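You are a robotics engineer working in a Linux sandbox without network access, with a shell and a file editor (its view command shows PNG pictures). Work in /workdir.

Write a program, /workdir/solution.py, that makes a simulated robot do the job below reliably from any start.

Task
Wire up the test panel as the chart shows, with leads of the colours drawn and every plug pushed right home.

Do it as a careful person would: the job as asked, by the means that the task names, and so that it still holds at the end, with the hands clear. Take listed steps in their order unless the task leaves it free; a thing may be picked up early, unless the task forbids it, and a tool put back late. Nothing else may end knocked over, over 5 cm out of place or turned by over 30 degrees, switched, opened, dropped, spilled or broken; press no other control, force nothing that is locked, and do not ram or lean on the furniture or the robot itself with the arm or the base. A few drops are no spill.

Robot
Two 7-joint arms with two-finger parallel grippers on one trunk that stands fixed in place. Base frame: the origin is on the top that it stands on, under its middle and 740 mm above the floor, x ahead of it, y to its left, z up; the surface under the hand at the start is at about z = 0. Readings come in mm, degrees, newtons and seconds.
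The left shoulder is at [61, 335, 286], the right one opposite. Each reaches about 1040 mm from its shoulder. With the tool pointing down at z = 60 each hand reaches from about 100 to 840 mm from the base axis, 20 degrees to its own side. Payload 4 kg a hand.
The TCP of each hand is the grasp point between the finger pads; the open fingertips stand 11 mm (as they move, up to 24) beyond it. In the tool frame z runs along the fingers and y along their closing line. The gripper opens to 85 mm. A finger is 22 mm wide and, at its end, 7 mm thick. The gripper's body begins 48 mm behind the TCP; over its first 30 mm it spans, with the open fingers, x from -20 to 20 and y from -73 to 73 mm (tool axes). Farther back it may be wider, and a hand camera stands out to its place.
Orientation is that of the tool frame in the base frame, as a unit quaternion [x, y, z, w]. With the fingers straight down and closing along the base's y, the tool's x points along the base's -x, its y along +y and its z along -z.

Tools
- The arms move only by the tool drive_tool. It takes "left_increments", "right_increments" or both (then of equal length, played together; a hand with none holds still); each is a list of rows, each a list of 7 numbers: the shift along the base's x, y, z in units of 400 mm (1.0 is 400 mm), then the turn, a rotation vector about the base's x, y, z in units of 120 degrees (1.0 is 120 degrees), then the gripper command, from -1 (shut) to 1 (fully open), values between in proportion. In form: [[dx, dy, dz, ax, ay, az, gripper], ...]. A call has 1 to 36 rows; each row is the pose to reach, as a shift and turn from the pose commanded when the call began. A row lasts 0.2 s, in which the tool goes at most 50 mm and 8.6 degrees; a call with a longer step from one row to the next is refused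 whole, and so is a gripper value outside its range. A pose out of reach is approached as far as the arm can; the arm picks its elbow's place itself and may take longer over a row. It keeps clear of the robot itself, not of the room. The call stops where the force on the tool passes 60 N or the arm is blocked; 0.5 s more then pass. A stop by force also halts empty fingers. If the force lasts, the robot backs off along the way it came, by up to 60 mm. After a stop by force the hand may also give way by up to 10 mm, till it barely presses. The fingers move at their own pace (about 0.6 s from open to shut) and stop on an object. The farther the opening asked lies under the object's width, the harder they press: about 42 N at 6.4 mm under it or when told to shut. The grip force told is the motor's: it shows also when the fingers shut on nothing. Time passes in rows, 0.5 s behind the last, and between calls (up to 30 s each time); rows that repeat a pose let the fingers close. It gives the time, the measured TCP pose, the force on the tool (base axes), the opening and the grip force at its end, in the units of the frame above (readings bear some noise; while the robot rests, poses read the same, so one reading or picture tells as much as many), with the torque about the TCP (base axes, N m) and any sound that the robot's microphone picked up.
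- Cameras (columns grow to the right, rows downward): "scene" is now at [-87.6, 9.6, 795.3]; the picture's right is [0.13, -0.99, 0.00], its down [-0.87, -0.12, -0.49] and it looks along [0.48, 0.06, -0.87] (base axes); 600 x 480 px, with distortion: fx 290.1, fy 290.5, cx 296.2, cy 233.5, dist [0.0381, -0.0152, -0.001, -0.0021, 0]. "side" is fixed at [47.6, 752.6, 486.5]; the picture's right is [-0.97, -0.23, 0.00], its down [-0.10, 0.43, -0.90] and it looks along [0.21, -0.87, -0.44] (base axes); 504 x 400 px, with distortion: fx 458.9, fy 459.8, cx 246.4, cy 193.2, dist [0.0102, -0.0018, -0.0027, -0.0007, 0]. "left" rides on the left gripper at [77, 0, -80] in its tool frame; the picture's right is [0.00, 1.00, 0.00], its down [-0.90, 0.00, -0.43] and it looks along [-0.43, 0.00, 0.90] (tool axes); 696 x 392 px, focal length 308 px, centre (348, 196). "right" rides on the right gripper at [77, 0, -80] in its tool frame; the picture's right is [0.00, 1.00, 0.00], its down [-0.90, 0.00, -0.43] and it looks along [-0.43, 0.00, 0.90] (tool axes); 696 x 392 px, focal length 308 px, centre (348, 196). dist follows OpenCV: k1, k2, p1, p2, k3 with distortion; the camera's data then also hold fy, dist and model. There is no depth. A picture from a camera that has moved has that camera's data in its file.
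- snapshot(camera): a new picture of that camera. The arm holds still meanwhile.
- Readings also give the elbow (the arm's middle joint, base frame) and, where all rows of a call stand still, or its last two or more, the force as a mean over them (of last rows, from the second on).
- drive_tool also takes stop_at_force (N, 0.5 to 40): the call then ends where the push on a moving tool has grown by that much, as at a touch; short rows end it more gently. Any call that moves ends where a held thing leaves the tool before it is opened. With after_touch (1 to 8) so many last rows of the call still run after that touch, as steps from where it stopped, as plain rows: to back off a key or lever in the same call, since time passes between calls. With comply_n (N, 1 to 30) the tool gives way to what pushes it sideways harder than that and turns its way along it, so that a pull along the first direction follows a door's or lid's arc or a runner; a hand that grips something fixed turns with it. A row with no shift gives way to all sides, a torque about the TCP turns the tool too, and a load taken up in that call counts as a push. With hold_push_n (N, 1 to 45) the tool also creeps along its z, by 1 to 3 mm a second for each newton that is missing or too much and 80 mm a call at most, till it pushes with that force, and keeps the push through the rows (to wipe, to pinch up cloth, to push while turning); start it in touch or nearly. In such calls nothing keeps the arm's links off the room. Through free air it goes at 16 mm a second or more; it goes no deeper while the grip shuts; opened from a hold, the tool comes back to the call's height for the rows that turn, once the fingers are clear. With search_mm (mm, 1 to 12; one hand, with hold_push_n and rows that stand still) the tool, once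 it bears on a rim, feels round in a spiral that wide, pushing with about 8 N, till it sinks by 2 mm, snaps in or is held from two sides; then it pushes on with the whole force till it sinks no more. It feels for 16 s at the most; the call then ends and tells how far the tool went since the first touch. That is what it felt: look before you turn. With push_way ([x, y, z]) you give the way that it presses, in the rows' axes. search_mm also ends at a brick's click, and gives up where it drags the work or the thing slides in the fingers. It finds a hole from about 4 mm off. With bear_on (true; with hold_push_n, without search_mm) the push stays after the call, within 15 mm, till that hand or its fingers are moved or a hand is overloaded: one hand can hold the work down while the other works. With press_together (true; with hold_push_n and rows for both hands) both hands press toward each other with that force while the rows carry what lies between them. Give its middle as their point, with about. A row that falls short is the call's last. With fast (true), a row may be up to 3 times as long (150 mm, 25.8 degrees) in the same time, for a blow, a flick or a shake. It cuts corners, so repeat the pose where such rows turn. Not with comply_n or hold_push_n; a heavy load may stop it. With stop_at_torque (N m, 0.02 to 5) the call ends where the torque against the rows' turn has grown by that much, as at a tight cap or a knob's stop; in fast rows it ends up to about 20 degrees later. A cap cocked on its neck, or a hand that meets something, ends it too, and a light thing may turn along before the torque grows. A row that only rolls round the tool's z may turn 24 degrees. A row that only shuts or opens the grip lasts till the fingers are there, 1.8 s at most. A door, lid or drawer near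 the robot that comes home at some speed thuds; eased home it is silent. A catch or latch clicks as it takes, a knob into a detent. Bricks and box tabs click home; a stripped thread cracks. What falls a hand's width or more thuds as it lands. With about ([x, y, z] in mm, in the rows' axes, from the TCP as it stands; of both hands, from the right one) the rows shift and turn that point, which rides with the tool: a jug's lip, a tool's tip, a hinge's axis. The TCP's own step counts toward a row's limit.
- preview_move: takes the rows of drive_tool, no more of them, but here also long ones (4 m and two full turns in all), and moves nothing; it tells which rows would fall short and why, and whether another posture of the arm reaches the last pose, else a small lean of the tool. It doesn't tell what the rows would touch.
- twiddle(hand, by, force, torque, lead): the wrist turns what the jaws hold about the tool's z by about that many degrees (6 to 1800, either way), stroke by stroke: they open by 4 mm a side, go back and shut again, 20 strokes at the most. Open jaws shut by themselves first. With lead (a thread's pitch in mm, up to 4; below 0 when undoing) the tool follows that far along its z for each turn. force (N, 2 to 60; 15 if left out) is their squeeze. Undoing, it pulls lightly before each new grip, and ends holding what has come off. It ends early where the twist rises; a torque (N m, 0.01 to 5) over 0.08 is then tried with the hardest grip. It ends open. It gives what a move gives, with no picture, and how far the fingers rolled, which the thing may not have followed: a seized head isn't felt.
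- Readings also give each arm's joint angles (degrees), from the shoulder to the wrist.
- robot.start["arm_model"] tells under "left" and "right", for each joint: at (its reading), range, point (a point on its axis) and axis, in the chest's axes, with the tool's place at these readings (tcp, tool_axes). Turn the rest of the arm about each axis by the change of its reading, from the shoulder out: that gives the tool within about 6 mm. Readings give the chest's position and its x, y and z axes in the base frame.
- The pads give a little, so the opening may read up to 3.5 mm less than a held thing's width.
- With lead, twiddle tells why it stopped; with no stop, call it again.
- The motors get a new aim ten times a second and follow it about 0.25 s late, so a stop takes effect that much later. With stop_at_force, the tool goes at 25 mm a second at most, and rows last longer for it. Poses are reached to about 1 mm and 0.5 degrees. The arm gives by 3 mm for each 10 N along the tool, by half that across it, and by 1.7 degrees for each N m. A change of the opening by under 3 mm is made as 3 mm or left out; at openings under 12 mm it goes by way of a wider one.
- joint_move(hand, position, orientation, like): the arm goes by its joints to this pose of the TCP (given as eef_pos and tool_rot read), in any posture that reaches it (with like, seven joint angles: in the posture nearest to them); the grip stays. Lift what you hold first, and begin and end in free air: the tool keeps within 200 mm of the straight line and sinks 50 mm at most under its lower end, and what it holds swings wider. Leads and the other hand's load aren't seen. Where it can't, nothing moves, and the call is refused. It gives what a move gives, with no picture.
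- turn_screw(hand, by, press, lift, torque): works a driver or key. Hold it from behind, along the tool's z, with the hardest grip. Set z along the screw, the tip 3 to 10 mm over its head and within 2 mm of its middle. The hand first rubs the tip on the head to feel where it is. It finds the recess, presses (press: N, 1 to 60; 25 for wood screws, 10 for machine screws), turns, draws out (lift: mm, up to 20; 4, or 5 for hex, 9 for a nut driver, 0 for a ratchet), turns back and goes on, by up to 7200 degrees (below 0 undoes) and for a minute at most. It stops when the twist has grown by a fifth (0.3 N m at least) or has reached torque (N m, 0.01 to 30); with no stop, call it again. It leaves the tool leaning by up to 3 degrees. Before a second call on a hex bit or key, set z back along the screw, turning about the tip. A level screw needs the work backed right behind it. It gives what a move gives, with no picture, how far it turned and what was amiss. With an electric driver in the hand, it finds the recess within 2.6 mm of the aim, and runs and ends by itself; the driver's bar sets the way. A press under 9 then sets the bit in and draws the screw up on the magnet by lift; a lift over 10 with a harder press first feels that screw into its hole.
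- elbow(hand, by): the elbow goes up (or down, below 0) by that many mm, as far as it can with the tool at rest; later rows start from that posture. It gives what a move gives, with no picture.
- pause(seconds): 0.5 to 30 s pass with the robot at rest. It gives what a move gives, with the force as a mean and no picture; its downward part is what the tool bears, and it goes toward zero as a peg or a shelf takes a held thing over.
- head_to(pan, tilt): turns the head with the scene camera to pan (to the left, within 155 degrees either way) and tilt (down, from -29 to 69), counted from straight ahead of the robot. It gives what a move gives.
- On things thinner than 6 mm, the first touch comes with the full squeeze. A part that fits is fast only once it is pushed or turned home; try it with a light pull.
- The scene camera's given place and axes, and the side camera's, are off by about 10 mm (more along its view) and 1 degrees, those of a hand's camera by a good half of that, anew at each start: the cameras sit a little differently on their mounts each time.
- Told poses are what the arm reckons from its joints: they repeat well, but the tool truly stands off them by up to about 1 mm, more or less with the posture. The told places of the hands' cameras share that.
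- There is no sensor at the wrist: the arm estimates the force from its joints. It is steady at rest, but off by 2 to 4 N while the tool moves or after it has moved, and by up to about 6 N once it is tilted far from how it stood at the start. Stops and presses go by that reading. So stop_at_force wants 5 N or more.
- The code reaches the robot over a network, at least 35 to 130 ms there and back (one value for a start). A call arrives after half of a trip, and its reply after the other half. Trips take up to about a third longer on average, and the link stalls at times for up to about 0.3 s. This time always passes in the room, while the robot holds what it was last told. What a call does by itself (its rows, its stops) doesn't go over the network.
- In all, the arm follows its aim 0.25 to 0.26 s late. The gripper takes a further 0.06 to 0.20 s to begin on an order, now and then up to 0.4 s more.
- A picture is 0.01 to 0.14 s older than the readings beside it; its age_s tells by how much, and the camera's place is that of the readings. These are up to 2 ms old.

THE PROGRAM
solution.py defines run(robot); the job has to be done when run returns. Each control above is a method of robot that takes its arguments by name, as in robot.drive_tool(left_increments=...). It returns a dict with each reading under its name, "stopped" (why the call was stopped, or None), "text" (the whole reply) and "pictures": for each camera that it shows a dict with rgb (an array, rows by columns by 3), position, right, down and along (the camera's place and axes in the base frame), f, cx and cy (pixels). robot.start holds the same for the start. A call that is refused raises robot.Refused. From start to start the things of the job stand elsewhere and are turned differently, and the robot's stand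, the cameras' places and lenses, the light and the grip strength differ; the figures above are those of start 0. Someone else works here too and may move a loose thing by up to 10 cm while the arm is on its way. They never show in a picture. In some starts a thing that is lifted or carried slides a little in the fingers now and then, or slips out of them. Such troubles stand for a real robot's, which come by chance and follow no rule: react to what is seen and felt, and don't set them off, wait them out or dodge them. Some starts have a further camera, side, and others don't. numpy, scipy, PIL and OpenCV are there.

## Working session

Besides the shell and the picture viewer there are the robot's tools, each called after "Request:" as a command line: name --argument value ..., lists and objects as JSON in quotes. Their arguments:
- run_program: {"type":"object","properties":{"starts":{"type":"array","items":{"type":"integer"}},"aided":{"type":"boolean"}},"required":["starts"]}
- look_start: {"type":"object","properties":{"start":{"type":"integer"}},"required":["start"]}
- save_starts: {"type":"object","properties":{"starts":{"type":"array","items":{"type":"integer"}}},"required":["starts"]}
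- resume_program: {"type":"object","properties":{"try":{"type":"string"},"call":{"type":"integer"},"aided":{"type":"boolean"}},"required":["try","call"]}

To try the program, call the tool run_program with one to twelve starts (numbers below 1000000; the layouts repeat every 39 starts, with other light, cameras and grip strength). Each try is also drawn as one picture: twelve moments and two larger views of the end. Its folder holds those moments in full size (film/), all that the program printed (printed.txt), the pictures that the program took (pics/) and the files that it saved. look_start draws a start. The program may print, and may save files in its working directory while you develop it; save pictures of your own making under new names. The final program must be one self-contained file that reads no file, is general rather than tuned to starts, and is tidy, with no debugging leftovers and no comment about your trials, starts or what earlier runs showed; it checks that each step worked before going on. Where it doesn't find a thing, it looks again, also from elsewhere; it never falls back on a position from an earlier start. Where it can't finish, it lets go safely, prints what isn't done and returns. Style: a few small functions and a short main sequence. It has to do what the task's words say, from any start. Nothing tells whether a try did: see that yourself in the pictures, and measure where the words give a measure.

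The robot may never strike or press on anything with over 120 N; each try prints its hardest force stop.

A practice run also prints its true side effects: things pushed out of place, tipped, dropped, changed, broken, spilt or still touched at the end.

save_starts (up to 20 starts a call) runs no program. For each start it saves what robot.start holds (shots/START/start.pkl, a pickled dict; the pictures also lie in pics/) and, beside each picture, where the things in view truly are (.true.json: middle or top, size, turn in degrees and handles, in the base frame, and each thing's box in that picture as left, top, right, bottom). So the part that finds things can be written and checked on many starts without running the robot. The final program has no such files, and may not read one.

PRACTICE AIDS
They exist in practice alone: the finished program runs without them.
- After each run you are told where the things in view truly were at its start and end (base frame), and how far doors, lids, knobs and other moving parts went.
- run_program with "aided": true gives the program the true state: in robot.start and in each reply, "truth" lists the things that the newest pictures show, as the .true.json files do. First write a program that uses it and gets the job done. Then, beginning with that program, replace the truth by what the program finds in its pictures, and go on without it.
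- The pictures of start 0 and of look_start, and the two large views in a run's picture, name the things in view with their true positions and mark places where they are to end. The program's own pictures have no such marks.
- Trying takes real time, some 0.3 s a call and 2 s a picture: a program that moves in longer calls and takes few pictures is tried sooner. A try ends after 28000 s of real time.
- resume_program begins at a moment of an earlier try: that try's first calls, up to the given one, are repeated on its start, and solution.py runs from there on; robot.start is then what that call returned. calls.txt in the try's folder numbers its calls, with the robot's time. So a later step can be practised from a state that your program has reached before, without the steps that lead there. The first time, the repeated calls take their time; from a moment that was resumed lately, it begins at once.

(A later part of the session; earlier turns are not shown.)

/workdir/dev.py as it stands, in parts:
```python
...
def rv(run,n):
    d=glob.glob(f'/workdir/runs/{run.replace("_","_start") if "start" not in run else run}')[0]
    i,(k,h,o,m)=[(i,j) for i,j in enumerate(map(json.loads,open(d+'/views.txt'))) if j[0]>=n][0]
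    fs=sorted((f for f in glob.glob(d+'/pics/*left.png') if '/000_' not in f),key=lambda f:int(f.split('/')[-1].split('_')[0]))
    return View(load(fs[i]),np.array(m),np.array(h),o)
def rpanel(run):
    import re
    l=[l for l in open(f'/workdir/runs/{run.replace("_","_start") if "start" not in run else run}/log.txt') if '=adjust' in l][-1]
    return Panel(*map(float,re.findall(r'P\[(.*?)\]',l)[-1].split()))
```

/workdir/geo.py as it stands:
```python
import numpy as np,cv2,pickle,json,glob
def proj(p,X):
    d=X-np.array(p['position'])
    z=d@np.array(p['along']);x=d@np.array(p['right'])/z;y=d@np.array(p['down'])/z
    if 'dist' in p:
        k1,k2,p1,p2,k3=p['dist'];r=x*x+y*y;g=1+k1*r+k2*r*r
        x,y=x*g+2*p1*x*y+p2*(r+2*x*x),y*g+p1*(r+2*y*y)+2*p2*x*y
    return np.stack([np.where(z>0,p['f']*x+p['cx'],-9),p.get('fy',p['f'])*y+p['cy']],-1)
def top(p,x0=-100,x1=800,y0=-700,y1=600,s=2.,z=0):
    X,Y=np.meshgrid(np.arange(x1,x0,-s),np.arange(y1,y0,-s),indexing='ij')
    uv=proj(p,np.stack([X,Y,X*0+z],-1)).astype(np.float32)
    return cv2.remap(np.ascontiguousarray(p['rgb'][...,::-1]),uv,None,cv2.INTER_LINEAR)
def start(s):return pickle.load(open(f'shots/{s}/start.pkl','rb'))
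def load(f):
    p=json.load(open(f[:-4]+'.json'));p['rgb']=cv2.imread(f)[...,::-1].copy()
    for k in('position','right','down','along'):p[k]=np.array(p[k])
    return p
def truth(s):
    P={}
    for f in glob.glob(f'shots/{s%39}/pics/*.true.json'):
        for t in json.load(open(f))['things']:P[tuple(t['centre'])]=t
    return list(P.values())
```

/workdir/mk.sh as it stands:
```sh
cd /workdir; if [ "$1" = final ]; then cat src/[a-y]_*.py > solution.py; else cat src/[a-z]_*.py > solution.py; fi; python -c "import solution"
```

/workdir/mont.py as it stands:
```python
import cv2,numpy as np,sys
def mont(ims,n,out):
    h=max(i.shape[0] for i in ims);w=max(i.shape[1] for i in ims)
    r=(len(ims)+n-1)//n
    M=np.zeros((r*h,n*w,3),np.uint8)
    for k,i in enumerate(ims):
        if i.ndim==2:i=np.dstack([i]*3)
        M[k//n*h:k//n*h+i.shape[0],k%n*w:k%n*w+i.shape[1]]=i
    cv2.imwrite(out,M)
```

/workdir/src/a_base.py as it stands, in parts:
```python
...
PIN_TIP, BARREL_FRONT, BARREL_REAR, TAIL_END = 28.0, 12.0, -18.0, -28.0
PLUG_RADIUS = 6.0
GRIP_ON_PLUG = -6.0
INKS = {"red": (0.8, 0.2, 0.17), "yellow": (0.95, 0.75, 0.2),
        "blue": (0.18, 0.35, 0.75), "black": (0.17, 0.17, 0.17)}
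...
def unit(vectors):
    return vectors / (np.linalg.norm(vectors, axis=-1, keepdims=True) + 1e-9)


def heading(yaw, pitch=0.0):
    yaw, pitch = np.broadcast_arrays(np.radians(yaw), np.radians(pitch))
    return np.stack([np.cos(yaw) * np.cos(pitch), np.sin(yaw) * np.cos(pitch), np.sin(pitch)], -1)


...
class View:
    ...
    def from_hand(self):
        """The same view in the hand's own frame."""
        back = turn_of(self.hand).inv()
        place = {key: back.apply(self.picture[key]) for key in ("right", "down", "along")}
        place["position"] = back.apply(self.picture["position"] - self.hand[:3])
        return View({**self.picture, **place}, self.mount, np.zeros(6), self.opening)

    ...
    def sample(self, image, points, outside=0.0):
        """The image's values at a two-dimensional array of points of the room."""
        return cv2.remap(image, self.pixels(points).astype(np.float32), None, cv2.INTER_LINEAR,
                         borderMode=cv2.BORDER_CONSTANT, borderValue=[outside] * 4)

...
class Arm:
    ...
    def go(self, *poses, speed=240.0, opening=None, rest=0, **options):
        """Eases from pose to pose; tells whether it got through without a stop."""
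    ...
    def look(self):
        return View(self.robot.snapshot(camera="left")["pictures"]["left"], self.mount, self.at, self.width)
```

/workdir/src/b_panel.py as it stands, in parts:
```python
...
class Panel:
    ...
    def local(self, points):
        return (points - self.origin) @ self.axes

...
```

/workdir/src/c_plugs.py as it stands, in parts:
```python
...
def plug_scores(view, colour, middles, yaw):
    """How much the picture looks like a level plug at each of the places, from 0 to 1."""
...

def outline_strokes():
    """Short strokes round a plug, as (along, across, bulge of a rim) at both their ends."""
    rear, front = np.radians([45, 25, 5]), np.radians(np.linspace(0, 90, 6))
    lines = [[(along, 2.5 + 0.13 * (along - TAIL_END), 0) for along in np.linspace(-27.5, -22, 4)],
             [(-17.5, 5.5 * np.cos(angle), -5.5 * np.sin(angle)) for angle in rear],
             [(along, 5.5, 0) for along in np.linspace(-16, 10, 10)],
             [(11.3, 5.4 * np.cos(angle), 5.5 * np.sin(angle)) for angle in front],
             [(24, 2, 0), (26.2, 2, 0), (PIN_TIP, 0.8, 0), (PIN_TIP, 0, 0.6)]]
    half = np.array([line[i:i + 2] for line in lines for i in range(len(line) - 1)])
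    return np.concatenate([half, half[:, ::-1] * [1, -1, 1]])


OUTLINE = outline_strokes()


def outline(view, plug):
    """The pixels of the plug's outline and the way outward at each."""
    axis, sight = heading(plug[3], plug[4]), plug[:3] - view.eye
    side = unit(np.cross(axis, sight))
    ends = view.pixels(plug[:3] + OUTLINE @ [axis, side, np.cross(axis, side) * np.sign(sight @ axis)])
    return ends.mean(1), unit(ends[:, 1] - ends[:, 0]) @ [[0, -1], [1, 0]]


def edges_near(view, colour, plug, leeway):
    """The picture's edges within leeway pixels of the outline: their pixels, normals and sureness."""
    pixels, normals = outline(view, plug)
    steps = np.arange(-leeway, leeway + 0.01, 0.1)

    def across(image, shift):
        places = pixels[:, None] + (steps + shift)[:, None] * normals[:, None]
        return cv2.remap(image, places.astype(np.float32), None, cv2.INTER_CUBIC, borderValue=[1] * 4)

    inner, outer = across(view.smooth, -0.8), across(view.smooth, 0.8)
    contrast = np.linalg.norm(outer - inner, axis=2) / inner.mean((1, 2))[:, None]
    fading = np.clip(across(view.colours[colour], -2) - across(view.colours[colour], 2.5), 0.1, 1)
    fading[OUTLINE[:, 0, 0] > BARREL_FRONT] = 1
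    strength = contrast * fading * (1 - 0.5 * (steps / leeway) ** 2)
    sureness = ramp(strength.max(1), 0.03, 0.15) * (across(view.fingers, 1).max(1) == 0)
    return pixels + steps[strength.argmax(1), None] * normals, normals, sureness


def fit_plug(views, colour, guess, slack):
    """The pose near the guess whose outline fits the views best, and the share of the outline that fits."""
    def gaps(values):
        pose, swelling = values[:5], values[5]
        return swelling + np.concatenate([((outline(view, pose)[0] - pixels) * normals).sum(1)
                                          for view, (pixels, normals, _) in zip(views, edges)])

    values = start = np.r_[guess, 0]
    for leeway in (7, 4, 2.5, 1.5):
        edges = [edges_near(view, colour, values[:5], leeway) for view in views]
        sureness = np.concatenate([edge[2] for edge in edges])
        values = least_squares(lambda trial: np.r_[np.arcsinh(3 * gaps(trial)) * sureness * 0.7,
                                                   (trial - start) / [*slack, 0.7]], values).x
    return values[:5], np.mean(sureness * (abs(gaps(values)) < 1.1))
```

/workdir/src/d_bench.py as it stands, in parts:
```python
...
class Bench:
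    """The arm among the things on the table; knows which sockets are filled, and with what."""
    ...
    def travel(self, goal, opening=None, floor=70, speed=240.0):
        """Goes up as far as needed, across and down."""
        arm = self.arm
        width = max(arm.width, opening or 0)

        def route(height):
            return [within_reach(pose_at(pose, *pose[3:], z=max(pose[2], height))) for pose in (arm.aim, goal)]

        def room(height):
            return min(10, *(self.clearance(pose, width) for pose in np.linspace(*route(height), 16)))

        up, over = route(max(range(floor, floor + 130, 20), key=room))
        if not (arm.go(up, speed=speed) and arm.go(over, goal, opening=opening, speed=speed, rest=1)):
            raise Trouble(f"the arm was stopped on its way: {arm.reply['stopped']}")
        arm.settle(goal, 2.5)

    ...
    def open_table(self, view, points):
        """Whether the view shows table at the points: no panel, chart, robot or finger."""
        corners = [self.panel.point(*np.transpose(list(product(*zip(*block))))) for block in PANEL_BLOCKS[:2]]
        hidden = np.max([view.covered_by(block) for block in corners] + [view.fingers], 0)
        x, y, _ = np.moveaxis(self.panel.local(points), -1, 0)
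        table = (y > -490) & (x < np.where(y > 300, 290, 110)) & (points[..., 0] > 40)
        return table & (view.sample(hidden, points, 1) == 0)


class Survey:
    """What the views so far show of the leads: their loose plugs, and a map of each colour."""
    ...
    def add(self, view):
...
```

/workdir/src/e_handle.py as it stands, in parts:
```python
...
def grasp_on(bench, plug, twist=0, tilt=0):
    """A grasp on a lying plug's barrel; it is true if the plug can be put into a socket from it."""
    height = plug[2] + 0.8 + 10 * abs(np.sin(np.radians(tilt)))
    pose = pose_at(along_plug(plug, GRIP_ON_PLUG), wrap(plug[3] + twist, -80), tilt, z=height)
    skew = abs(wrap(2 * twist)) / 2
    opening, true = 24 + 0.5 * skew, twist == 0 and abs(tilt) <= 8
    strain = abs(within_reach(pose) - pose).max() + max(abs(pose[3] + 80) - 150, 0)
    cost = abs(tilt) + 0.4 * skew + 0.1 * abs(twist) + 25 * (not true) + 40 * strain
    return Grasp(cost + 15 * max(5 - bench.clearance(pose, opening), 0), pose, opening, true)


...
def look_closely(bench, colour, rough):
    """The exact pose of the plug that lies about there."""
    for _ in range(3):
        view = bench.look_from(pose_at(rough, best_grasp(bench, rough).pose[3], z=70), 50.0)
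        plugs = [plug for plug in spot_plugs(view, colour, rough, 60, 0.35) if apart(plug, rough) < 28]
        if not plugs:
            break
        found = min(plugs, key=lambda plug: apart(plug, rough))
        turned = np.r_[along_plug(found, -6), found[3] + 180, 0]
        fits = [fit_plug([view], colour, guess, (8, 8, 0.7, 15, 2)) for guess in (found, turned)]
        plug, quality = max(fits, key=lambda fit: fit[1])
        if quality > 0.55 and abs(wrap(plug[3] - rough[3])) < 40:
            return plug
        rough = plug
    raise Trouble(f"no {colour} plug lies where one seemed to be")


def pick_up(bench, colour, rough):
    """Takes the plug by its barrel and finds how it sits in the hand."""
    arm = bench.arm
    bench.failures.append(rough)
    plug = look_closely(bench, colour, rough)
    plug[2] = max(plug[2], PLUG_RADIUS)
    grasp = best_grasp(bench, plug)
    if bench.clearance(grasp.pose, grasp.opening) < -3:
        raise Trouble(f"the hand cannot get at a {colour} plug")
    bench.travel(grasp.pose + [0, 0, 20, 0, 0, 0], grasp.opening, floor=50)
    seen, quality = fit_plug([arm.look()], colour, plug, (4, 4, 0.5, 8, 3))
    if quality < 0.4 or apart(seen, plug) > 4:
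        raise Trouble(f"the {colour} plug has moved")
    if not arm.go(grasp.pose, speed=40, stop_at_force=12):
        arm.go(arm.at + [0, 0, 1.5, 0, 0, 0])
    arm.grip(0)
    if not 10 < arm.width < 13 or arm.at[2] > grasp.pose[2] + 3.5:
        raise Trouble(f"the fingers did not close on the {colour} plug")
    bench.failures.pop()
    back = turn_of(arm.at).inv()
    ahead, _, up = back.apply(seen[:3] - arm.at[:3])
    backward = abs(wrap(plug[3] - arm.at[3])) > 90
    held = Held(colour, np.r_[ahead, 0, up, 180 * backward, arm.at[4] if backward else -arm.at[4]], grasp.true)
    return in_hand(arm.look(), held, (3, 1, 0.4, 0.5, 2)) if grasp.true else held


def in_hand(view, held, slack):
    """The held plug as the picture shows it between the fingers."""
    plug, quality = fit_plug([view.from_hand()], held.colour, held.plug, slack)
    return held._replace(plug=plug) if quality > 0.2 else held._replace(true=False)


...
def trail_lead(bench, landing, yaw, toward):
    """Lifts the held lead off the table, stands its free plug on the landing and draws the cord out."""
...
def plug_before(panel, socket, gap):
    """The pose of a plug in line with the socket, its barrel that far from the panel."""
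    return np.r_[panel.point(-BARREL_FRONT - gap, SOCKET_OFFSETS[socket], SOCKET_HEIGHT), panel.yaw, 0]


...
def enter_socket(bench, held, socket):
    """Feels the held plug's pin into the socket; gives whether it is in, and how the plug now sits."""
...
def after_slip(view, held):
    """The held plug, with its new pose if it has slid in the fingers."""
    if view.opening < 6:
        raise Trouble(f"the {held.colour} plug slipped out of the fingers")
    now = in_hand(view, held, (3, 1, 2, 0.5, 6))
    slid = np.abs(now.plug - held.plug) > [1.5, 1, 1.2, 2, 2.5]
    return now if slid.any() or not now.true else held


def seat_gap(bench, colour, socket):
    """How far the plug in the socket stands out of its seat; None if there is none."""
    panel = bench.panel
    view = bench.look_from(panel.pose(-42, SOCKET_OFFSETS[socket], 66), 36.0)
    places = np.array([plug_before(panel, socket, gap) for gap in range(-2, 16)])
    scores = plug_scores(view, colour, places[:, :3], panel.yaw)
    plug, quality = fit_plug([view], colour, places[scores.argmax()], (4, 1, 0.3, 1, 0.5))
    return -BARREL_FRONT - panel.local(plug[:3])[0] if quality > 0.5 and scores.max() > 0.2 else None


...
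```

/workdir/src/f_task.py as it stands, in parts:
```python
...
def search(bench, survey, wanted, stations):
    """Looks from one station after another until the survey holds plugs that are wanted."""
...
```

View /workdir/v/m.png

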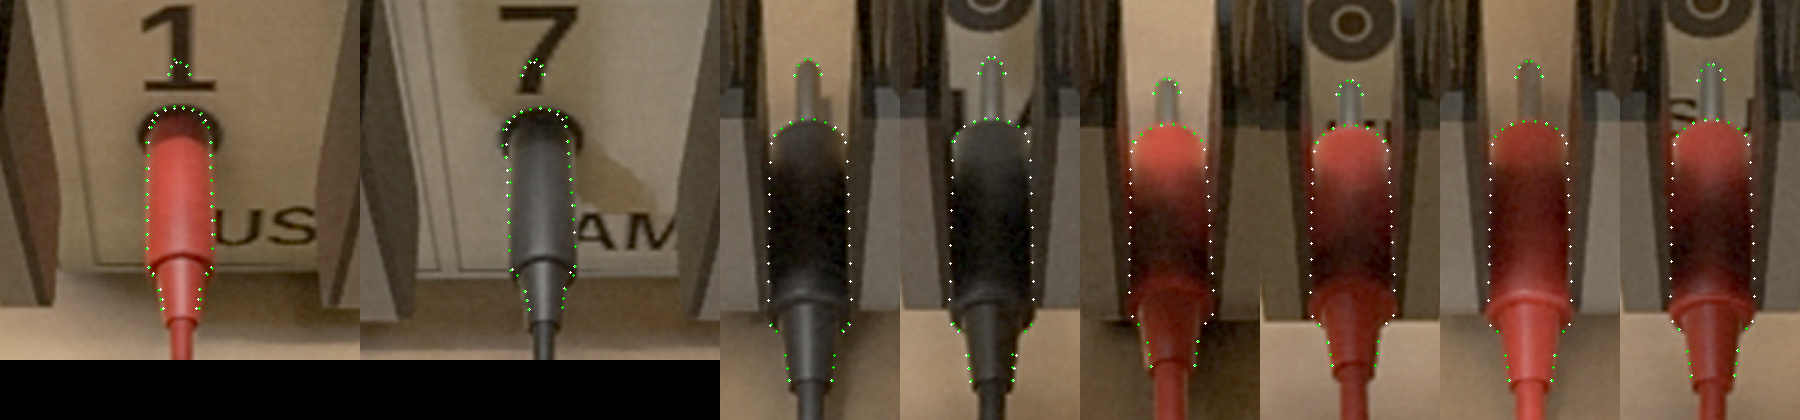

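```bash
cd /workdir && python - <<'E'
s=open('src/c_plugs.py').read()
a=s.index('def outline_strokes');b=s.index('def outline(view')
s=s[:a]+'''def outline_strokes():
    """Short strokes along a plug's edges, as (along, across, bulge) at both ends, and the part that each is of."""
    def arc(along, radius, angles):
        return [(along, radius * np.cos(angle), radius * np.sin(angle)) for angle in np.radians(angles)]

    lines = [("side", [(along, 2.5 + 0.13 * (along - TAIL_END), 0) for along in np.linspace(-27.5, -22, 4)]),
             ("side", arc(-17.5, 5.5, [-45, -25, -5])),
             ("side", [(along, 5.5, 0) for along in np.linspace(-16, 8, 9)]),
             ("rim", arc(BARREL_REAR, 5.0, [45, 60, 75, 90])),
             ("rim", arc(TAIL_END, 2.4, [40, 65, 90])),
             ("front", arc(11.3, 5.45, range(0, 91, 18))),
             ("pin", [(24, 2, 0), (26.2, 2, 0), (PIN_TIP, 0.8, 0), (PIN_TIP, 0, 0.6)])]
    parts, half = zip(*[(part, line[i:i + 2]) for part, line in lines for i in range(len(line) - 1)])
    return np.concatenate([half, np.array(half)[:, ::-1] * [1, -1, 1]]), np.array(parts * 2)


STROKES, STROKE_PARTS = outline_strokes()


'''+s[b:]
s=s.replace("OUTLINE @","STROKES @").replace("fading[OUTLINE[:, 0, 0] > BARREL_FRONT] = 1",'fading[np.isin(STROKE_PARTS, ("pin", "rim"))] = 1')
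s=s.replace("def fit_plug(views, colour, guess, slack):","def fit_plug(view, colour, guess, slack, hidden=()):")
a=s.index('    """The pose near the guess')
s=s[:a]+'''    """The pose near the guess whose outline fits the picture best, and the share of the outline that fits."""
    def gaps(values):
        pose, swelling = values[:5], values[5] * (STROKE_PARTS != "rim")
        return ((outline(view, pose)[0] - pixels) * normals).sum(1) + swelling

    shown = ~np.isin(STROKE_PARTS, hidden)
    values = start = np.r_[guess, 0]
    for leeway in (7, 4, 2.5, 1.5):
        pixels, normals, sureness = edges_near(view, colour, values[:5], leeway)
        values = least_squares(lambda trial: np.r_[0.7 * (np.arcsinh(3 * gaps(trial)) * sureness)[shown],
                                                   (trial - start) / [*slack, 0.7]], values).x
    return values[:5], np.mean((sureness * (abs(gaps(values)) < 1.1))[shown])


'''
open('src/c_plugs.py','w').write(s)
s=open('src/e_handle.py').read()
s=s.replace("fit_plug([view], colour, places[scores.argmax()], (4, 1, 0.3, 1, 0.5))",'fit_plug(view, colour, places[scores.argmax()], (4, 1, 0.1, 1, 0.2), ("front", "pin"))')
s=s.replace("fit_plug([view],","fit_plug(view,").replace("fit_plug([arm.look()],","fit_plug(arm.look(),").replace("fit_plug([view.from_hand()],","fit_plug(view.from_hand(),").replace("plug[2] + 0.8 +","plug[2] + 1.2 +")
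open('src/e_handle.py','w').write(s)
s=open('src/a_base.py').read()
s=s.replace("PLUG_RADIUS = 6.0","PLUG_RADIUS = 5.6")
open('src/a_base.py','w').write(s)
s=open('src/d_bench.py').read()
s=s.replace("table = (y > -490) &","table = (y > -490) & (y < 530) &")
s=s.replace('''        if not (arm.go(up, speed=speed) and arm.go(over, goal, opening=opening, speed=speed, rest=1)):''','''        risen = up[2] < arm.aim[2] + 6 or arm.go(up, speed=speed)
        if not (risen and arm.go(over, goal, opening=opening, speed=speed, rest=1)):''')
open('src/d_bench.py','w').write(s)
E
cat > t9.py <<'E'
exec(open('dev.py').read())
import re
run=sys.argv[1]
P=rpanel(run);L=open('runs/'+run.replace('_','_start')+'/log.txt').read()
G=[]
for n,c,s in re.findall(r'(\d+) \d+s +=seat_gap +(\w+) (\d+)',L):
    v=rv(run,int(n));places = np.array([plug_before(P, int(s), gap) for gap in range(-2, 16)]);sc=plug_scores(v, c, places[:, :3], P.yaw)
    p,q=fit_plug(v,c,places[sc.argmax()],(4,1,.1,1,.2),('front','pin'));G.append((sc.argmax()-2,sc.max(),-12-P.local(p[:3])[0],q))
print(np.array(G).T)
for n,c,g,m in re.findall(r'(\d+) \d+s +=pick_up -> \((\w+) \[(.*?)\] True\)\n(?:.*trail_lead.*\n)?.*enter_socket.*\n(\d+)',L):
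    g=np.array(g.split(),float)-[0,0,.4,0,0];a,q=fit_plug(rv(run,int(n)).from_hand(),c,g,(3,1,.4,.5,2));b,r=fit_plug(rv(run,int(m)).from_hand(),c,a,(3,1,2,.5,6));print(n,c[:3],a[::2],(b-a)[::2],round(q,2),round(r,2))
E
python t9.py 009_0; sh mk.sh
```

```text
[[-2.   -2.   -2.   -2.    0.   -2.   -1.   -2.   -1.    0.   -2.    0.    0.    0.    0.   -2.    0.   -2.   -2.   -2.   -2.   -1.   -2.   -2.  ]
 [ 0.96  0.94  0.92  0.96  0.64  0.77  0.87  0.95  0.99  0.97  0.9   0.91  0.86  0.99  0.91  0.93  1.    0.68  0.9   0.95  0.69  0.93  0.93  0.9 ]
 [-0.57  0.32 -0.55 -0.62 -0.3  -0.74 -0.85 -0.42 -0.95 -0.82 -0.59  0.65 -0.8  -0.44  0.91 -0.48 -0.34 -0.18 -0.36 -0.01  0.39  0.27 -0.36 -0.4 ]
 [ 1.    1.    1.    1.    0.97  0.95  1.    1.    1.    1.    1.    1.    1.    1.    0.97  1.    1.    0.92  1.    1.    0.96  1.    1.    1.  ]]
95 red [ 7.27 -1.84 -5.12] [-1.02  2.4  -2.5 ] 0.58 0.58
123 red [ 6.47 -1.79  0.47] [-1.06  0.71 -0.78] 0.6 0.58
150 red [ 6.52 -1.34  0.31] [-2.26  3.26 -2.82] 0.58 0.58
180 red [ 5.97 -0.98  0.91] [ 0.38 -0.71  0.55] 0.6 0.57
207 bla [ 5.73 -1.11  2.38] [ 1.11 -0.04 -0.87] 0.52 0.57
236 bla [ 5.49 -1.19  0.05] [ 0.25 -0.51  0.86] 0.58 0.59
268 yel [ 6.01 -2.42 -4.45] [-3.17  3.26 -2.56] 0.6 0.55
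297 yel [ 6.13 -1.36  1.7 ] [-0.64  1.13 -2.37] 0.58 0.58
330 blu [ 6.56 -1.78 -2.96] [-0.65  1.52 -1.19] 0.58 0.58
361 blu [ 5.86 -1.07  0.72] [-0.94  1.28 -1.44] 0.6 0.58
392 yel [ 5.95 -1.16  0.78] [-1.51  2.48 -1.28] 0.59 0.59
424 yel [ 6.26 -1.52  2.79] [-0.91  0.39 -0.12] 0.62 0.55
```

```bash
cd /workdir && sed -i 's/now = in_hand(view, held, (3, 1, 2, 0.5, 6))/now = in_hand(view, held, (0.4, 1, 3, 0.5, 6))/; s/(3, 1, 0.4, 0.5, 2))/(3, 1, 0.25, 0.5, 2))/' src/e_handle.py && sed -i 's/(3,1,2,.5,6)/(.4,1,3,.5,6)/; s/(3,1,.4,.5,2)/(3,1,.25,.5,2)/' t9.py && python t9.py 009_0 | tail -12; sh mk.sh
```

```text
95 red [ 7.29 -1.88 -5.18] [-0.17  1.4  -1.99] 0.58 0.58
123 red [ 6.48 -1.79  0.48] [-0.08 -0.73 -0.26] 0.6 0.58
150 red [ 6.52 -1.32  0.32] [-0.22  0.49 -1.15] 0.58 0.59
180 red [ 5.95 -0.94  0.89] [ 0.09 -0.37  0.33] 0.6 0.57
207 bla [ 5.74 -1.1   2.41] [ 0.13  1.17 -1.63] 0.52 0.55
236 bla [ 5.45 -1.14 -0.01] [ 0.04 -0.32  0.62] 0.58 0.59
268 yel [ 6.02 -2.46 -4.51] [-0.15 -0.14 -0.34] 0.6 0.59
297 yel [ 6.13 -1.38  1.71] [-0.08  0.47 -1.98] 0.6 0.58
330 blu [ 6.56 -1.79 -3.04] [-0.07  0.81 -0.84] 0.58 0.58
361 blu [ 5.85 -1.03  0.77] [-0.11  0.26 -0.62] 0.6 0.58
392 yel [ 5.97 -1.19  0.78] [-0.2   0.76 -0.28] 0.59 0.59
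424 yel [ 6.31 -1.56  2.87] [-0.14 -0.62  0.61] 0.63 0.53
```

Request:
run_program --starts '[30,22,8,3,13,1,21,37]'

```text
start 30: the program ran to its end; ended at 1118 s after 594 calls; force stops 0; side effects: none; picture: runs/010_start30/film.png
truly, at the start (base frame, mm): red patch lead middle [162.0, 224.0, 3.0]; red banana plug middle [224.0, 305.0, 6.0], turned -54.0 degrees; red banana plug middle [258.0, 258.0, 6.0], turned -54.0 degrees; red patch lead middle [81.0, -127.0, 4.0]; red banana plug middle [178.0, -80.0, 6.0], turned -79.0 degrees; red banana plug middle [176.0, -135.0, 6.0], turned -74.0 degrees; yellow patch lead middle [198.0, -347.0, 3.0]; yellow banana plug middle [299.0, -328.0, 6.0], turned -96.0 degrees; yellow banana plug middle [294.0, -386.0, 6.0], turned -96.0 degrees; yellow patch lead middle [141.0, -9.0, 3.0]; yellow banana plug middle [236.0, 30.0, 6.0], turned -84.0 degrees; yellow banana plug middle [242.0, -27.0, 6.0], turned -84.0 degrees; blue patch lead middle [51.0, 116.0, 3.0]; blue banana plug middle [151.0, 138.0, 6.0], turned -94.0 degrees; blue banana plug middle [147.0, 80.0, 6.0], turned -94.0 degrees; black patch lead middle [110.0, -195.0, 4.0]
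truly, at the end (base frame, mm): red patch lead middle [168.0, 122.0, 21.0]; red banana plug middle [263.0, 158.0, 42.0], turned -91.0 degrees; red banana plug middle [263.0, 82.0, 42.0], turned -90.0 degrees; red patch lead middle [370.0, 399.0, 17.0]; red banana plug middle [464.0, 353.0, 6.0], turned 78.0 degrees; red banana plug middle [263.0, 361.0, 6.0], turned -77.0 degrees; yellow patch lead middle [198.0, -347.0, 3.0]; yellow banana plug middle [299.0, -328.0, 6.0], turned -96.0 degrees; yellow banana plug middle [294.0, -386.0, 6.0], turned -96.0 degrees; yellow patch lead middle [205.0, -75.0, 23.0]; yellow banana plug middle [263.0, -30.0, 42.0], turned 90.0 degrees; yellow banana plug middle [263.0, -146.0, 42.0], turned -90.0 degrees; blue patch lead middle [316.0, 335.0, 16.0]; blue banana plug middle [270.0, 422.0, 6.0], turned -139.0 degrees; blue banana plug middle [384.0, 398.0, 6.0], turned 119.0 degrees; black patch lead middle [175.0, -20.0, 29.0]
! 45 pick_up no black plug lies where one seemed to be
! 55 pick_up no black plug lies where one seemed to be
! 65 pick_up no black plug lies where one seemed to be
! 93 pick_up no black plug lies where one seemed to be
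! 103 pick_up no black plug lies where one seemed to be
! 113 pick_up no black plug lies where one seemed to be
! 185 pick_up no black plug lies where one seemed to be
! 195 pick_up no black plug lies where one seemed to be
! 205 pick_up no black plug lies where one seemed to be
! 215 pick_up no black plug lies where one seemed to be
! 225 pick_up no black plug lies where one seemed to be
! 235 pick_up no black plug lies where one seemed to be
! 245 pick_up no black plug lies where one seemed to be
Not done: the red lead from 2 to 5; no black plug lies where one seemed to be.
! 362 pick_up the fingers did not close on the yellow plug
! 378 pick_up the fingers did not close on the yellow plug
! 446 pick_up no black plug lies where one seemed to be
! 456 pick_up no black plug lies where one seemed to be
! 466 pick_up no black plug lies where one seemed to be
! 476 pick_up no black plug lies where one seemed to be
! 486 pick_up no black plug lies where one seemed to be
! 496 pick_up no black plug lies where one seemed to be
! 506 pick_up no black plug lies where one seemed to be
Not done: the blue lead from 8 to 11; no black plug lies where one seemed to be.
! 516 pick_up no black plug lies where one seemed to be
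! 526 pick_up no black plug lies where one seemed to be
! 536 pick_up no black plug lies where one seemed to be
! 546 pick_up no black plug lies where one seemed to be
! 556 pick_up no black plug lies where one seemed to be
! 566 pick_up no black plug lies where one seemed to be
! 576 pick_up no black plug lies where one seemed to be
Not done: the yellow lead from 10 to 12; no black plug lies where one seemed to be.
end 594 1117.7 139

start 22: the program ran to its end; ended at 884 s after 498 calls; force stops 0; side effects: none; picture: runs/010_start22/film.png
truly, at the start (base frame, mm): red patch lead middle [326.0, 206.0, 3.0]; red banana plug middle [421.0, 245.0, 6.0], turned -84.0 degrees; red banana plug middle [427.0, 187.0, 6.0], turned -84.0 degrees; red patch lead middle [223.0, -128.0, 3.0]; red banana plug middle [326.0, -136.0, 6.0], turned -111.0 degrees; red banana plug middle [305.0, -190.0, 6.0], turned -111.0 degrees; yellow patch lead middle [269.0, -438.0, 3.0]; yellow banana plug middle [359.0, -389.0, 6.0], turned -78.0 degrees; yellow banana plug middle [372.0, -446.0, 6.0], turned -78.0 degrees; yellow patch lead middle [231.0, -17.0, 3.0]; yellow banana plug middle [334.0, -19.0, 6.0], turned -108.0 degrees; yellow banana plug middle [317.0, -74.0, 6.0], turned -108.0 degrees; blue patch lead middle [186.0, 91.0, 3.0]; blue banana plug middle [288.0, 80.0, 6.0], turned -112.0 degrees; blue banana plug middle [266.0, 27.0, 6.0], turned -112.0 degrees; black patch lead middle [267.0, -301.0, 3.0]
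truly, at the end (base frame, mm): red patch lead middle [319.0, 71.0, 20.0]; red banana plug middle [413.0, 108.0, 42.0], turned -90.0 degrees; red banana plug middle [413.0, 32.0, 42.0], turned -90.0 degrees; red patch lead middle [320.0, 14.0, 22.0]; red banana plug middle [413.0, 72.0, 42.0], turned -90.0 degrees; red banana plug middle [413.0, -44.0, 42.0], turned -90.0 degrees; yellow patch lead middle [320.0, -262.0, 21.0]; yellow banana plug middle [413.0, -232.0, 42.0], turned -90.0 degrees; yellow banana plug middle [413.0, -308.0, 42.0], turned -90.0 degrees; yellow patch lead middle [521.0, 255.0, 16.0]; yellow banana plug middle [411.0, 289.0, 6.0], turned -104.0 degrees; yellow banana plug middle [614.0, 301.0, 6.0], turned 98.0 degrees; blue patch lead middle [321.0, -217.0, 23.0]; blue banana plug middle [413.0, -272.0, 42.0], turned 90.0 degrees; blue banana plug middle [413.0, -156.0, 42.0], turned 90.0 degrees; black patch lead middle [320.0, -62.0, 23.0]
! 226 pick_up no black plug lies where one seemed to be
! 241 pick_up no black plug lies where one seemed to be
! 256 pick_up no black plug lies where one seemed to be
! 271 pick_up no black plug lies where one seemed to be
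! 282 pick_up no black plug lies where one seemed to be
! 296 pick_up no black plug lies where one seemed to be
! 311 pick_up no black plug lies where one seemed to be
Not done: the yellow lead from 6 to 9; no black plug lies where one seemed to be.
! 376 pick_up the fingers did not close on the yellow plug
! 388 pick_up the fingers did not close on the yellow plug
end 498 884.2 72

start 8: the program ran to its end; ended at 631 s after 421 calls; force stops 0; side effects: none; picture: runs/010_start8/film.png
truly, at the start (base frame, mm): red patch lead middle [370.0, 345.0, 3.0]; red banana plug middle [468.0, 312.0, 6.0], turned -125.0 degrees; red banana plug middle [434.0, 264.0, 6.0], turned -125.0 degrees; red patch lead middle [216.0, -128.0, 3.0]; red banana plug middle [305.0, -77.0, 6.0], turned -77.0 degrees; red banana plug middle [318.0, -133.0, 6.0], turned -77.0 degrees; yellow patch lead middle [301.0, -328.0, 3.0]; yellow banana plug middle [402.0, -348.0, 6.0], turned -118.0 degrees; yellow banana plug middle [375.0, -399.0, 6.0], turned -118.0 degrees; yellow patch lead middle [250.0, 6.0, 3.0]; yellow banana plug middle [350.0, 30.0, 6.0], turned -93.0 degrees; yellow banana plug middle [347.0, -28.0, 6.0], turned -93.0 degrees; blue patch lead middle [268.0, 132.0, 3.0]; blue banana plug middle [364.0, 169.0, 6.0], turned -85.0 degrees; blue banana plug middle [368.0, 111.0, 6.0], turned -85.0 degrees; black patch lead middle [293.0, -170.0, 3.0]
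truly, at the end (base frame, mm): red patch lead middle [333.0, 65.0, 24.0]; red banana plug middle [413.0, 6.0, 42.0], turned -90.0 degrees; red banana plug middle [413.0, 122.0, 42.0], turned -90.0 degrees; red patch lead middle [319.0, 119.0, 20.0]; red banana plug middle [413.0, 158.0, 42.0], turned -90.0 degrees; red banana plug middle [413.0, 82.0, 42.0], turned -90.0 degrees; yellow patch lead middle [321.0, -89.0, 20.0]; yellow banana plug middle [413.0, -30.0, 42.0], turned -90.0 degrees; yellow banana plug middle [413.0, -146.0, 42.0], turned -90.0 degrees; yellow patch lead middle [318.0, -222.0, 28.0]; yellow banana plug middle [413.0, -258.0, 42.0], turned 91.0 degrees; yellow banana plug middle [413.0, -182.0, 42.0], turned -92.0 degrees; blue patch lead middle [319.0, -162.0, 30.0]; blue banana plug middle [413.0, -222.0, 42.0], turned 90.0 degrees; blue banana plug middle [413.0, -106.0, 42.0], turned 90.0 degrees; black patch lead middle [322.0, -24.0, 22.0]
end 421 630.7 44

start 3: the program ran to its end; ended at 622 s after 402 calls; force stops 0; side effects: none; picture: runs/010_start3/film.png
truly, at the start (base frame, mm): red patch lead middle [192.0, 397.0, 3.0]; red banana plug middle [295.0, 397.0, 6.0], turned -106.0 degrees; red banana plug middle [279.0, 342.0, 6.0], turned -106.0 degrees; red patch lead middle [220.0, -13.0, 3.0]; red banana plug middle [309.0, 38.0, 6.0], turned -77.0 degrees; red banana plug middle [322.0, -19.0, 6.0], turned -77.0 degrees; yellow patch lead middle [293.0, -316.0, 3.0]; yellow banana plug middle [380.0, -261.0, 6.0], turned -75.0 degrees; yellow banana plug middle [395.0, -317.0, 6.0], turned -75.0 degrees; yellow patch lead middle [244.0, 146.0, 4.0]; yellow banana plug middle [347.0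, 146.0, 6.0], turned -105.0 degrees; yellow banana plug middle [330.0, 91.0, 6.0], turned -105.0 degrees; blue patch lead middle [216.0, 204.0, 4.0]; blue banana plug middle [280.0, 263.0, 7.0], turned 145.0 degrees; blue banana plug middle [312.0, 241.0, 6.0], turned 104.0 degrees; black patch lead middle [168.0, -125.0, 3.0]
truly, at the end (base frame, mm): red patch lead middle [269.0, 218.0, 21.0]; red banana plug middle [363.0, 258.0, 42.0], turned -90.0 degrees; red banana plug middle [363.0, 182.0, 42.0], turned -90.0 degrees; red patch lead middle [270.0, 163.0, 22.0]; red banana plug middle [363.0, 222.0, 42.0], turned -90.0 degrees; red banana plug middle [363.0, 106.0, 42.0], turned -90.0 degrees; yellow patch lead middle [270.0, 11.0, 21.0]; yellow banana plug middle [363.0, 70.0, 42.0], turned -90.0 degrees; yellow banana plug middle [363.0, -46.0, 42.0], turned -90.0 degrees; yellow patch lead middle [268.0, -123.0, 25.0]; yellow banana plug middle [363.0, -158.0, 42.0], turned 90.0 degrees; yellow banana plug middle [363.0, -82.0, 42.0], turned 93.0 degrees; blue patch lead middle [269.0, -64.0, 26.0]; blue banana plug middle [363.0, -6.0, 42.0], turned -90.0 degrees; blue banana plug middle [363.0, -122.0, 42.0], turned -90.0 degrees; black patch lead middle [270.0, 88.0, 21.0]
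end 402 622.4 49

start 13: the program ran to its end; ended at 877 s after 465 calls; force stops 0; side effects: none; picture: runs/010_start13/film.png
truly, at the start (base frame, mm): red patch lead middle [258.0, 273.0, 3.0]; red banana plug middle [339.0, 337.0, 6.0], turned -68.0 degrees; red banana plug middle [360.0, 283.0, 6.0], turned -68.0 degrees; red patch lead middle [177.0, -56.0, 3.0]; red banana plug middle [267.0, -8.0, 6.0], turned -78.0 degrees; red banana plug middle [279.0, -64.0, 6.0], turned -78.0 degrees; yellow patch lead middle [175.0, -253.0, 4.0]; yellow banana plug middle [273.0, -282.0, 6.0], turned -121.0 degrees; yellow banana plug middle [244.0, -329.0, 6.0], turned -126.0 degrees; yellow patch lead middle [139.0, 58.0, 3.0]; yellow banana plug middle [231.0, 104.0, 6.0], turned -80.0 degrees; yellow banana plug middle [241.0, 47.0, 6.0], turned -80.0 degrees; blue patch lead middle [125.0, 209.0, 3.0]; blue banana plug middle [226.0, 226.0, 6.0], turned -97.0 degrees; blue banana plug middle [219.0, 168.0, 6.0], turned -97.0 degrees; black patch lead middle [157.0, -183.0, 3.0]
truly, at the end (base frame, mm): red patch lead middle [221.0, 114.0, 20.0]; red banana plug middle [313.0, 172.0, 42.0], turned -90.0 degrees; red banana plug middle [313.0, 56.0, 42.0], turned -89.0 degrees; red patch lead middle [424.0, 385.0, 21.0]; red banana plug middle [314.0, 411.0, 6.0], turned -101.0 degrees; red banana plug middle [514.0, 431.0, 6.0], turned 95.0 degrees; yellow patch lead middle [256.0, -188.0, 3.0]; yellow banana plug middle [278.0, -276.0, 6.0], turned 172.0 degrees; yellow banana plug middle [255.0, -293.0, 6.0], turned -168.0 degrees; yellow patch lead middle [420.0, 338.0, 8.0]; yellow banana plug middle [314.0, 374.0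, 6.0], turned -103.0 degrees; yellow banana plug middle [509.0, 393.0, 7.0], turned 119.0 degrees; blue patch lead middle [220.0, -116.0, 23.0]; blue banana plug middle [313.0, -172.0, 42.0], turned 90.0 degrees; blue banana plug middle [313.0, -56.0, 42.0], turned 90.0 degrees; black patch lead middle [220.0, 40.0, 23.0]
! 45 pick_up no black plug lies where one seemed to be
! 55 pick_up no black plug lies where one seemed to be
! 65 pick_up no black plug lies where one seemed to be
! 75 pick_up no black plug lies where one seemed to be
! 85 pick_up no black plug lies where one seemed to be
! 95 pick_up no black plug lies where one seemed to be
! 105 pick_up no black plug lies where one seemed to be
Not done: the red lead from 1 to 3; no black plug lies where one seemed to be.
! 255 pick_up no black plug lies where one seemed to be
! 265 pick_up no black plug lies where one seemed to be
! 275 pick_up no black plug lies where one seemed to be
! 293 trail_lead a plug was not brought to its place: stopped in row 5 (left hand): the held thing left the
! 303 pick_up no black plug lies where one seemed to be
! 313 pick_up no black plug lies where one seemed to be
! 323 pick_up no black plug lies where one seemed to be
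Not done: the yellow lead from 6 to 9; no black plug lies where one seemed to be.
! 387 pick_up no black plug lies where one seemed to be
! 397 pick_up no black plug lies where one seemed to be
! 407 pick_up no black plug lies where one seemed to be
! 417 pick_up the hand cannot get at a black plug
! 427 pick_up the hand cannot get at a black plug
! 437 pick_up no black plug lies where one seemed to be
! 447 pick_up no black plug lies where one seemed to be
Not done: the yellow lead from 10 to 12; no black plug lies where one seemed to be.
end 465 876.6 114

start 1: the program ran to its end; ended at 710 s after 419 calls; force stops 0; side effects: none; picture: runs/010_start1/film.png
truly, at the start (base frame, mm): red patch lead middle [313.0, 311.0, 3.0]; red banana plug middle [401.0, 363.0, 6.0], turned -76.0 degrees; red banana plug middle [415.0, 306.0, 6.0], turned -76.0 degrees; red patch lead middle [213.0, -30.0, 3.0]; red banana plug middle [312.0, -4.0, 6.0], turned -92.0 degrees; red banana plug middle [311.0, -62.0, 6.0], turned -92.0 degrees; yellow patch lead middle [312.0, -246.0, 3.0]; yellow banana plug middle [413.0, -265.0, 6.0], turned -117.0 degrees; yellow banana plug middle [386.0, -316.0, 6.0], turned -117.0 degrees; yellow patch lead middle [295.0, 8.0, 4.0]; yellow banana plug middle [365.0, 82.0, 6.0], turned -61.0 degrees; yellow banana plug middle [393.0, 30.0, 6.0], turned -61.0 degrees; blue patch lead middle [253.0, 122.0, 3.0]; blue banana plug middle [325.0, 195.0, 6.0], turned -61.0 degrees; blue banana plug middle [353.0, 144.0, 6.0], turned -61.0 degrees; black patch lead middle [288.0, -102.0, 3.0]
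truly, at the end (base frame, mm): red patch lead middle [319.0, 172.0, 20.0]; red banana plug middle [413.0, 208.0, 42.0], turned -90.0 degrees; red banana plug middle [413.0, 132.0, 42.0], turned -90.0 degrees; red patch lead middle [320.0, 116.0, 21.0]; red banana plug middle [413.0, 172.0, 42.0], turned -90.0 degrees; red banana plug middle [413.0, 56.0, 42.0], turned -90.0 degrees; yellow patch lead middle [322.0, -173.0, 30.0]; yellow banana plug middle [413.0, -208.0, 42.0], turned 94.0 degrees; yellow banana plug middle [413.0, -132.0, 42.0], turned -90.0 degrees; yellow patch lead middle [520.0, 447.0, 23.0]; yellow banana plug middle [613.0, 401.0, 6.0], turned 78.0 degrees; yellow banana plug middle [419.0, 401.0, 6.0], turned 118.0 degrees; blue patch lead middle [322.0, -104.0, 24.0]; blue banana plug middle [413.0, -172.0, 42.0], turned -92.0 degrees; blue banana plug middle [413.0, -56.0, 42.0], turned 90.0 degrees; black patch lead middle [381.0, 28.0, 25.0]
! 218 pick_up no black plug lies where one seemed to be
! 228 pick_up no black plug lies where one seemed to be
! 238 pick_up no black plug lies where one seemed to be
! 248 pick_up no black plug lies where one seemed to be
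! 263 pick_up no black plug lies where one seemed to be
! 273 pick_up no black plug lies where one seemed to be
! 283 pick_up no black plug lies where one seemed to be
Not done: the yellow lead from 6 to 9; no black plug lies where one seemed to be.
end 419 710.5 70

start 21: the program ran to its end; ended at 1074 s after 538 calls; force stops 0; side effects: none; picture: runs/010_start21/film.png
truly, at the start (base frame, mm): red patch lead middle [301.0, 296.0, 3.0]; red banana plug middle [387.0, 352.0, 6.0], turned -74.0 degrees; red banana plug middle [404.0, 296.0, 6.0], turned -74.0 degrees; red patch lead middle [151.0, -53.0, 3.0]; red banana plug middle [242.0, -6.0, 6.0], turned -79.0 degrees; red banana plug middle [253.0, -63.0, 6.0], turned -79.0 degrees; yellow patch lead middle [186.0, -279.0, 3.0]; yellow banana plug middle [286.0, -255.0, 6.0], turned -93.0 degrees; yellow banana plug middle [283.0, -313.0, 6.0], turned -93.0 degrees; yellow patch lead middle [179.0, 80.0, 3.0]; yellow banana plug middle [281.0, 93.0, 6.0], turned -99.0 degrees; yellow banana plug middle [272.0, 35.0, 6.0], turned -99.0 degrees; blue patch lead middle [127.0, 150.0, 3.0]; blue banana plug middle [211.0, 209.0, 6.0], turned -71.0 degrees; blue banana plug middle [230.0, 154.0, 6.0], turned -71.0 degrees; black patch lead middle [145.0, -144.0, 3.0]
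truly, at the end (base frame, mm): red patch lead middle [228.0, 176.0, 21.0]; red banana plug middle [313.0, 132.0, 42.0], turned -91.0 degrees; red banana plug middle [313.0, 208.0, 42.0], turned -90.0 degrees; red patch lead middle [395.0, 369.0, 8.0]; red banana plug middle [333.0, 482.0, 7.0], turned 19.0 degrees; red banana plug middle [516.0, 410.0, 7.0], turned -63.0 degrees; yellow patch lead middle [220.0, -36.0, 23.0]; yellow banana plug middle [313.0, 20.0, 42.0], turned -90.0 degrees; yellow banana plug middle [313.0, -96.0, 42.0], turned -90.0 degrees; yellow patch lead middle [423.0, 344.0, 14.0]; yellow banana plug middle [317.0, 381.0, 6.0], turned -103.0 degrees; yellow banana plug middle [512.0, 392.0, 6.0], turned 105.0 degrees; blue patch lead middle [422.0, 410.0, 14.0]; blue banana plug middle [315.0, 446.0, 6.0], turned -103.0 degrees; blue banana plug middle [512.0, 462.0, 6.0], turned 108.0 degrees; black patch lead middle [221.0, 38.0, 21.0]
! 27 pick_up no black plug lies where one seemed to be
! 37 pick_up no black plug lies where one seemed to be
! 47 pick_up no black plug lies where one seemed to be
! 75 pick_up no black plug lies where one seemed to be
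! 164 pick_up no black plug lies where one seemed to be
! 174 pick_up no black plug lies where one seemed to be
! 184 pick_up no black plug lies where one seemed to be
! 194 pick_up no black plug lies where one seemed to be
! 204 pick_up no black plug lies where one seemed to be
! 214 pick_up no black plug lies where one seemed to be
! 224 pick_up no black plug lies where one seemed to be
Not done: the red lead from 2 to 5; no black plug lies where one seemed to be.
! 364 pick_up the hand cannot get at a black plug
! 374 pick_up the hand cannot get at a black plug
! 384 pick_up the hand cannot get at a black plug
! 394 pick_up no black plug lies where one seemed to be
! 404 pick_up the hand cannot get at a black plug
! 414 pick_up the hand cannot get at a black plug
! 424 pick_up the hand cannot get at a black plug
Not done: the blue lead from 8 to 11; the hand cannot get at a black plug.
! 437 pick_up no black plug lies where one seemed to be
! 451 pick_up no black plug lies where one seemed to be
! 469 pick_up no black plug lies where one seemed to be
! 479 pick_up no black plug lies where one seemed to be
! 492 pick_up no black plug lies where one seemed to be
! 507 pick_up the fingers did not close on the yellow plug
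! 520 pick_up no black plug lies where one seemed to be
Not done: the yellow lead from 10 to 12; no black plug lies where one seemed to be.
end 538 1073.8 117

start 37: the program ran to its end; ended at 1023 s after 539 calls; force stops 0; side effects: none; picture: runs/010_start37/film.png
truly, at the start (base frame, mm): red patch lead middle [250.0, 320.0, 3.0]; red banana plug middle [313.0, 401.0, 6.0], turned -54.0 degrees; red banana plug middle [347.0, 354.0, 6.0], turned -54.0 degrees; red patch lead middle [241.0, 28.0, 4.0]; red banana plug middle [343.0, 43.0, 6.0], turned -98.0 degrees; red banana plug middle [335.0, -15.0, 6.0], turned -99.0 degrees; yellow patch lead middle [210.0, -178.0, 3.0]; yellow banana plug middle [311.0, -189.0, 6.0], turned -110.0 degrees; yellow banana plug middle [290.0, -242.0, 6.0], turned -113.0 degrees; yellow patch lead middle [174.0, 37.0, 3.0]; yellow banana plug middle [238.0, 118.0, 6.0], turned -55.0 degrees; yellow banana plug middle [272.0, 71.0, 6.0], turned -55.0 degrees; blue patch lead middle [177.0, 154.0, 3.0]; blue banana plug middle [247.0, 229.0, 6.0], turned -59.0 degrees; blue banana plug middle [276.0, 179.0, 6.0], turned -59.0 degrees; black patch lead middle [217.0, -114.0, 4.0]
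truly, at the end (base frame, mm): red patch lead middle [268.0, 221.0, 20.0]; red banana plug middle [363.0, 258.0, 42.0], turned -89.0 degrees; red banana plug middle [363.0, 182.0, 42.0], turned -90.0 degrees; red patch lead middle [394.0, 386.0, 19.0]; red banana plug middle [436.0, 467.0, 8.0], turned 7.0 degrees; red banana plug middle [333.0, 465.0, 6.0], turned 36.0 degrees; yellow patch lead middle [270.0, 11.0, 23.0]; yellow banana plug middle [363.0, 70.0, 42.0], turned -90.0 degrees; yellow banana plug middle [363.0, -46.0, 42.0], turned -90.0 degrees; yellow patch lead middle [270.0, -112.0, 20.0]; yellow banana plug middle [363.0, -82.0, 42.0], turned -90.0 degrees; yellow banana plug middle [363.0, -158.0, 42.0], turned -90.0 degrees; blue patch lead middle [470.0, 468.0, 19.0]; blue banana plug middle [368.0, 526.0, 6.0], turned 54.0 degrees; blue banana plug middle [564.0, 529.0, 6.0], turned 107.0 degrees; black patch lead middle [270.0, 88.0, 21.0]
! 119 pick_up no black plug lies where one seemed to be
! 129 pick_up no black plug lies where one seemed to be
! 139 pick_up no black plug lies where one seemed to be
! 149 pick_up no black plug lies where one seemed to be
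! 159 pick_up no black plug lies where one seemed to be
! 169 pick_up no black plug lies where one seemed to be
! 179 pick_up no black plug lies where one seemed to be
Not done: the red lead from 2 to 5; no black plug lies where one seemed to be.
! 308 pick_up the hand cannot get at a black plug
! 322 pick_up no black plug lies where one seemed to be
! 337 pick_up no black plug lies where one seemed to be
! 348 pick_up the hand cannot get at a black plug
! 363 pick_up no black plug lies where one seemed to be
! 373 pick_up the hand cannot get at a black plug
! 383 pick_up the hand cannot get at a black plug
Not done: the blue lead from 8 to 11; the hand cannot get at a black plug.
! 397 pick_up no black plug lies where one seemed to be
! 414 pick_up no black plug lies where one seemed to be
! 431 pick_up no black plug lies where one seemed to be
! 446 pick_up no black plug lies where one seemed to be
! 461 pick_up no black plug lies where one seemed to be
end 539 1023.4 105
```

```bash
cd /workdir; rm -f v/m.png; cat > t10.py <<'E'
exec(open('dev.py').read())
import re,pickle
from multiprocessing import Pool
def job(run):
    P=rpanel(run);L=open(f'runs/{run}/log.txt').read().split('\n');R=[]
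    B=Bench(None,P);last=None
    for l in L:
        m=re.search(r'=seat_gap +(\w+) (\d+)',l)
        if m:B.seated[int(m[2])]=m[1]
        m=re.search(r'survey v(\d+)',l)
        if not m:continue
        v=rv(run,int(m[1]));key=(len(B.seated),tuple((v.hand/10).round()))
        if key==last:continue
        last=key
        S=Survey(B).add(v)
        for c in INKS:
            for p in S.plugs[c]:
                f,q=fit_plug(v,c,p,(4,4,.1,8,.2));a=heading(p[3]);side=unit(np.cross(a,p[:3]-v.eye))
                G=p[:3]+np.arange(-50,45,.8)[None,:,None]*a+np.arange(-22,22,.8)[:,None,None]*side
                R.append(dict(run=run,n=int(m[1]),c=c,p=p,loc=P.local(p[:3]),s=plug_scores(v,c,p[None,:3],p[3])[0],q=q,im=(255*(v.sample(v.rgb,G)[...,::-1]/255)**.7).astype(np.uint8)))
    return R
if __name__=='__main__':
    R=sum(Pool(2).map(job,[d[5:] for d in glob.glob(f'runs/{sys.argv[1]}_*')]),[]);pickle.dump(R,open('v/det.pkl','wb'))
E
cat > t11.py <<'E'
exec(open('dev.py').read())
import pickle
R=pickle.load(open('v/det.pkl','rb'))
for c in INKS:print(c,np.histogram([r['s'] for r in R if r['c']==c],np.arange(.3,1.01,.1))[0])
ims=[]
for k in(lambda r:r['c']=='black',lambda r:r['c']!='black' and r['s']<.8):
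    S=sorted(filter(k,R),key=lambda r:r['s']);S=[S[int(i)] for i in np.linspace(0,len(S)-1,min(len(S),72))]
    for r in S:
        i=r['im'].copy();cv2.putText(i,'%.2f %.2f'%(r['s'],r['q']),(0,10),0,.35,(255,255,255));cv2.putText(i,r['run'][9:]+':%d'%r['n'],(0,52),0,.35,(255,255,255));ims.append(i)
mont(ims,12,'v/m.png')
E
time python t10.py 010 && python t11.py
```

```text
red [  0   9   3   4   4  49 408]
yellow [  0  25   7   6  28  34 550]
blue [  0   1   4  16  10  65 255]
black [  0 109 153  32  11  58 109]
real	5m24.345s
user	9m57.034s
sys	0m5.061s
```

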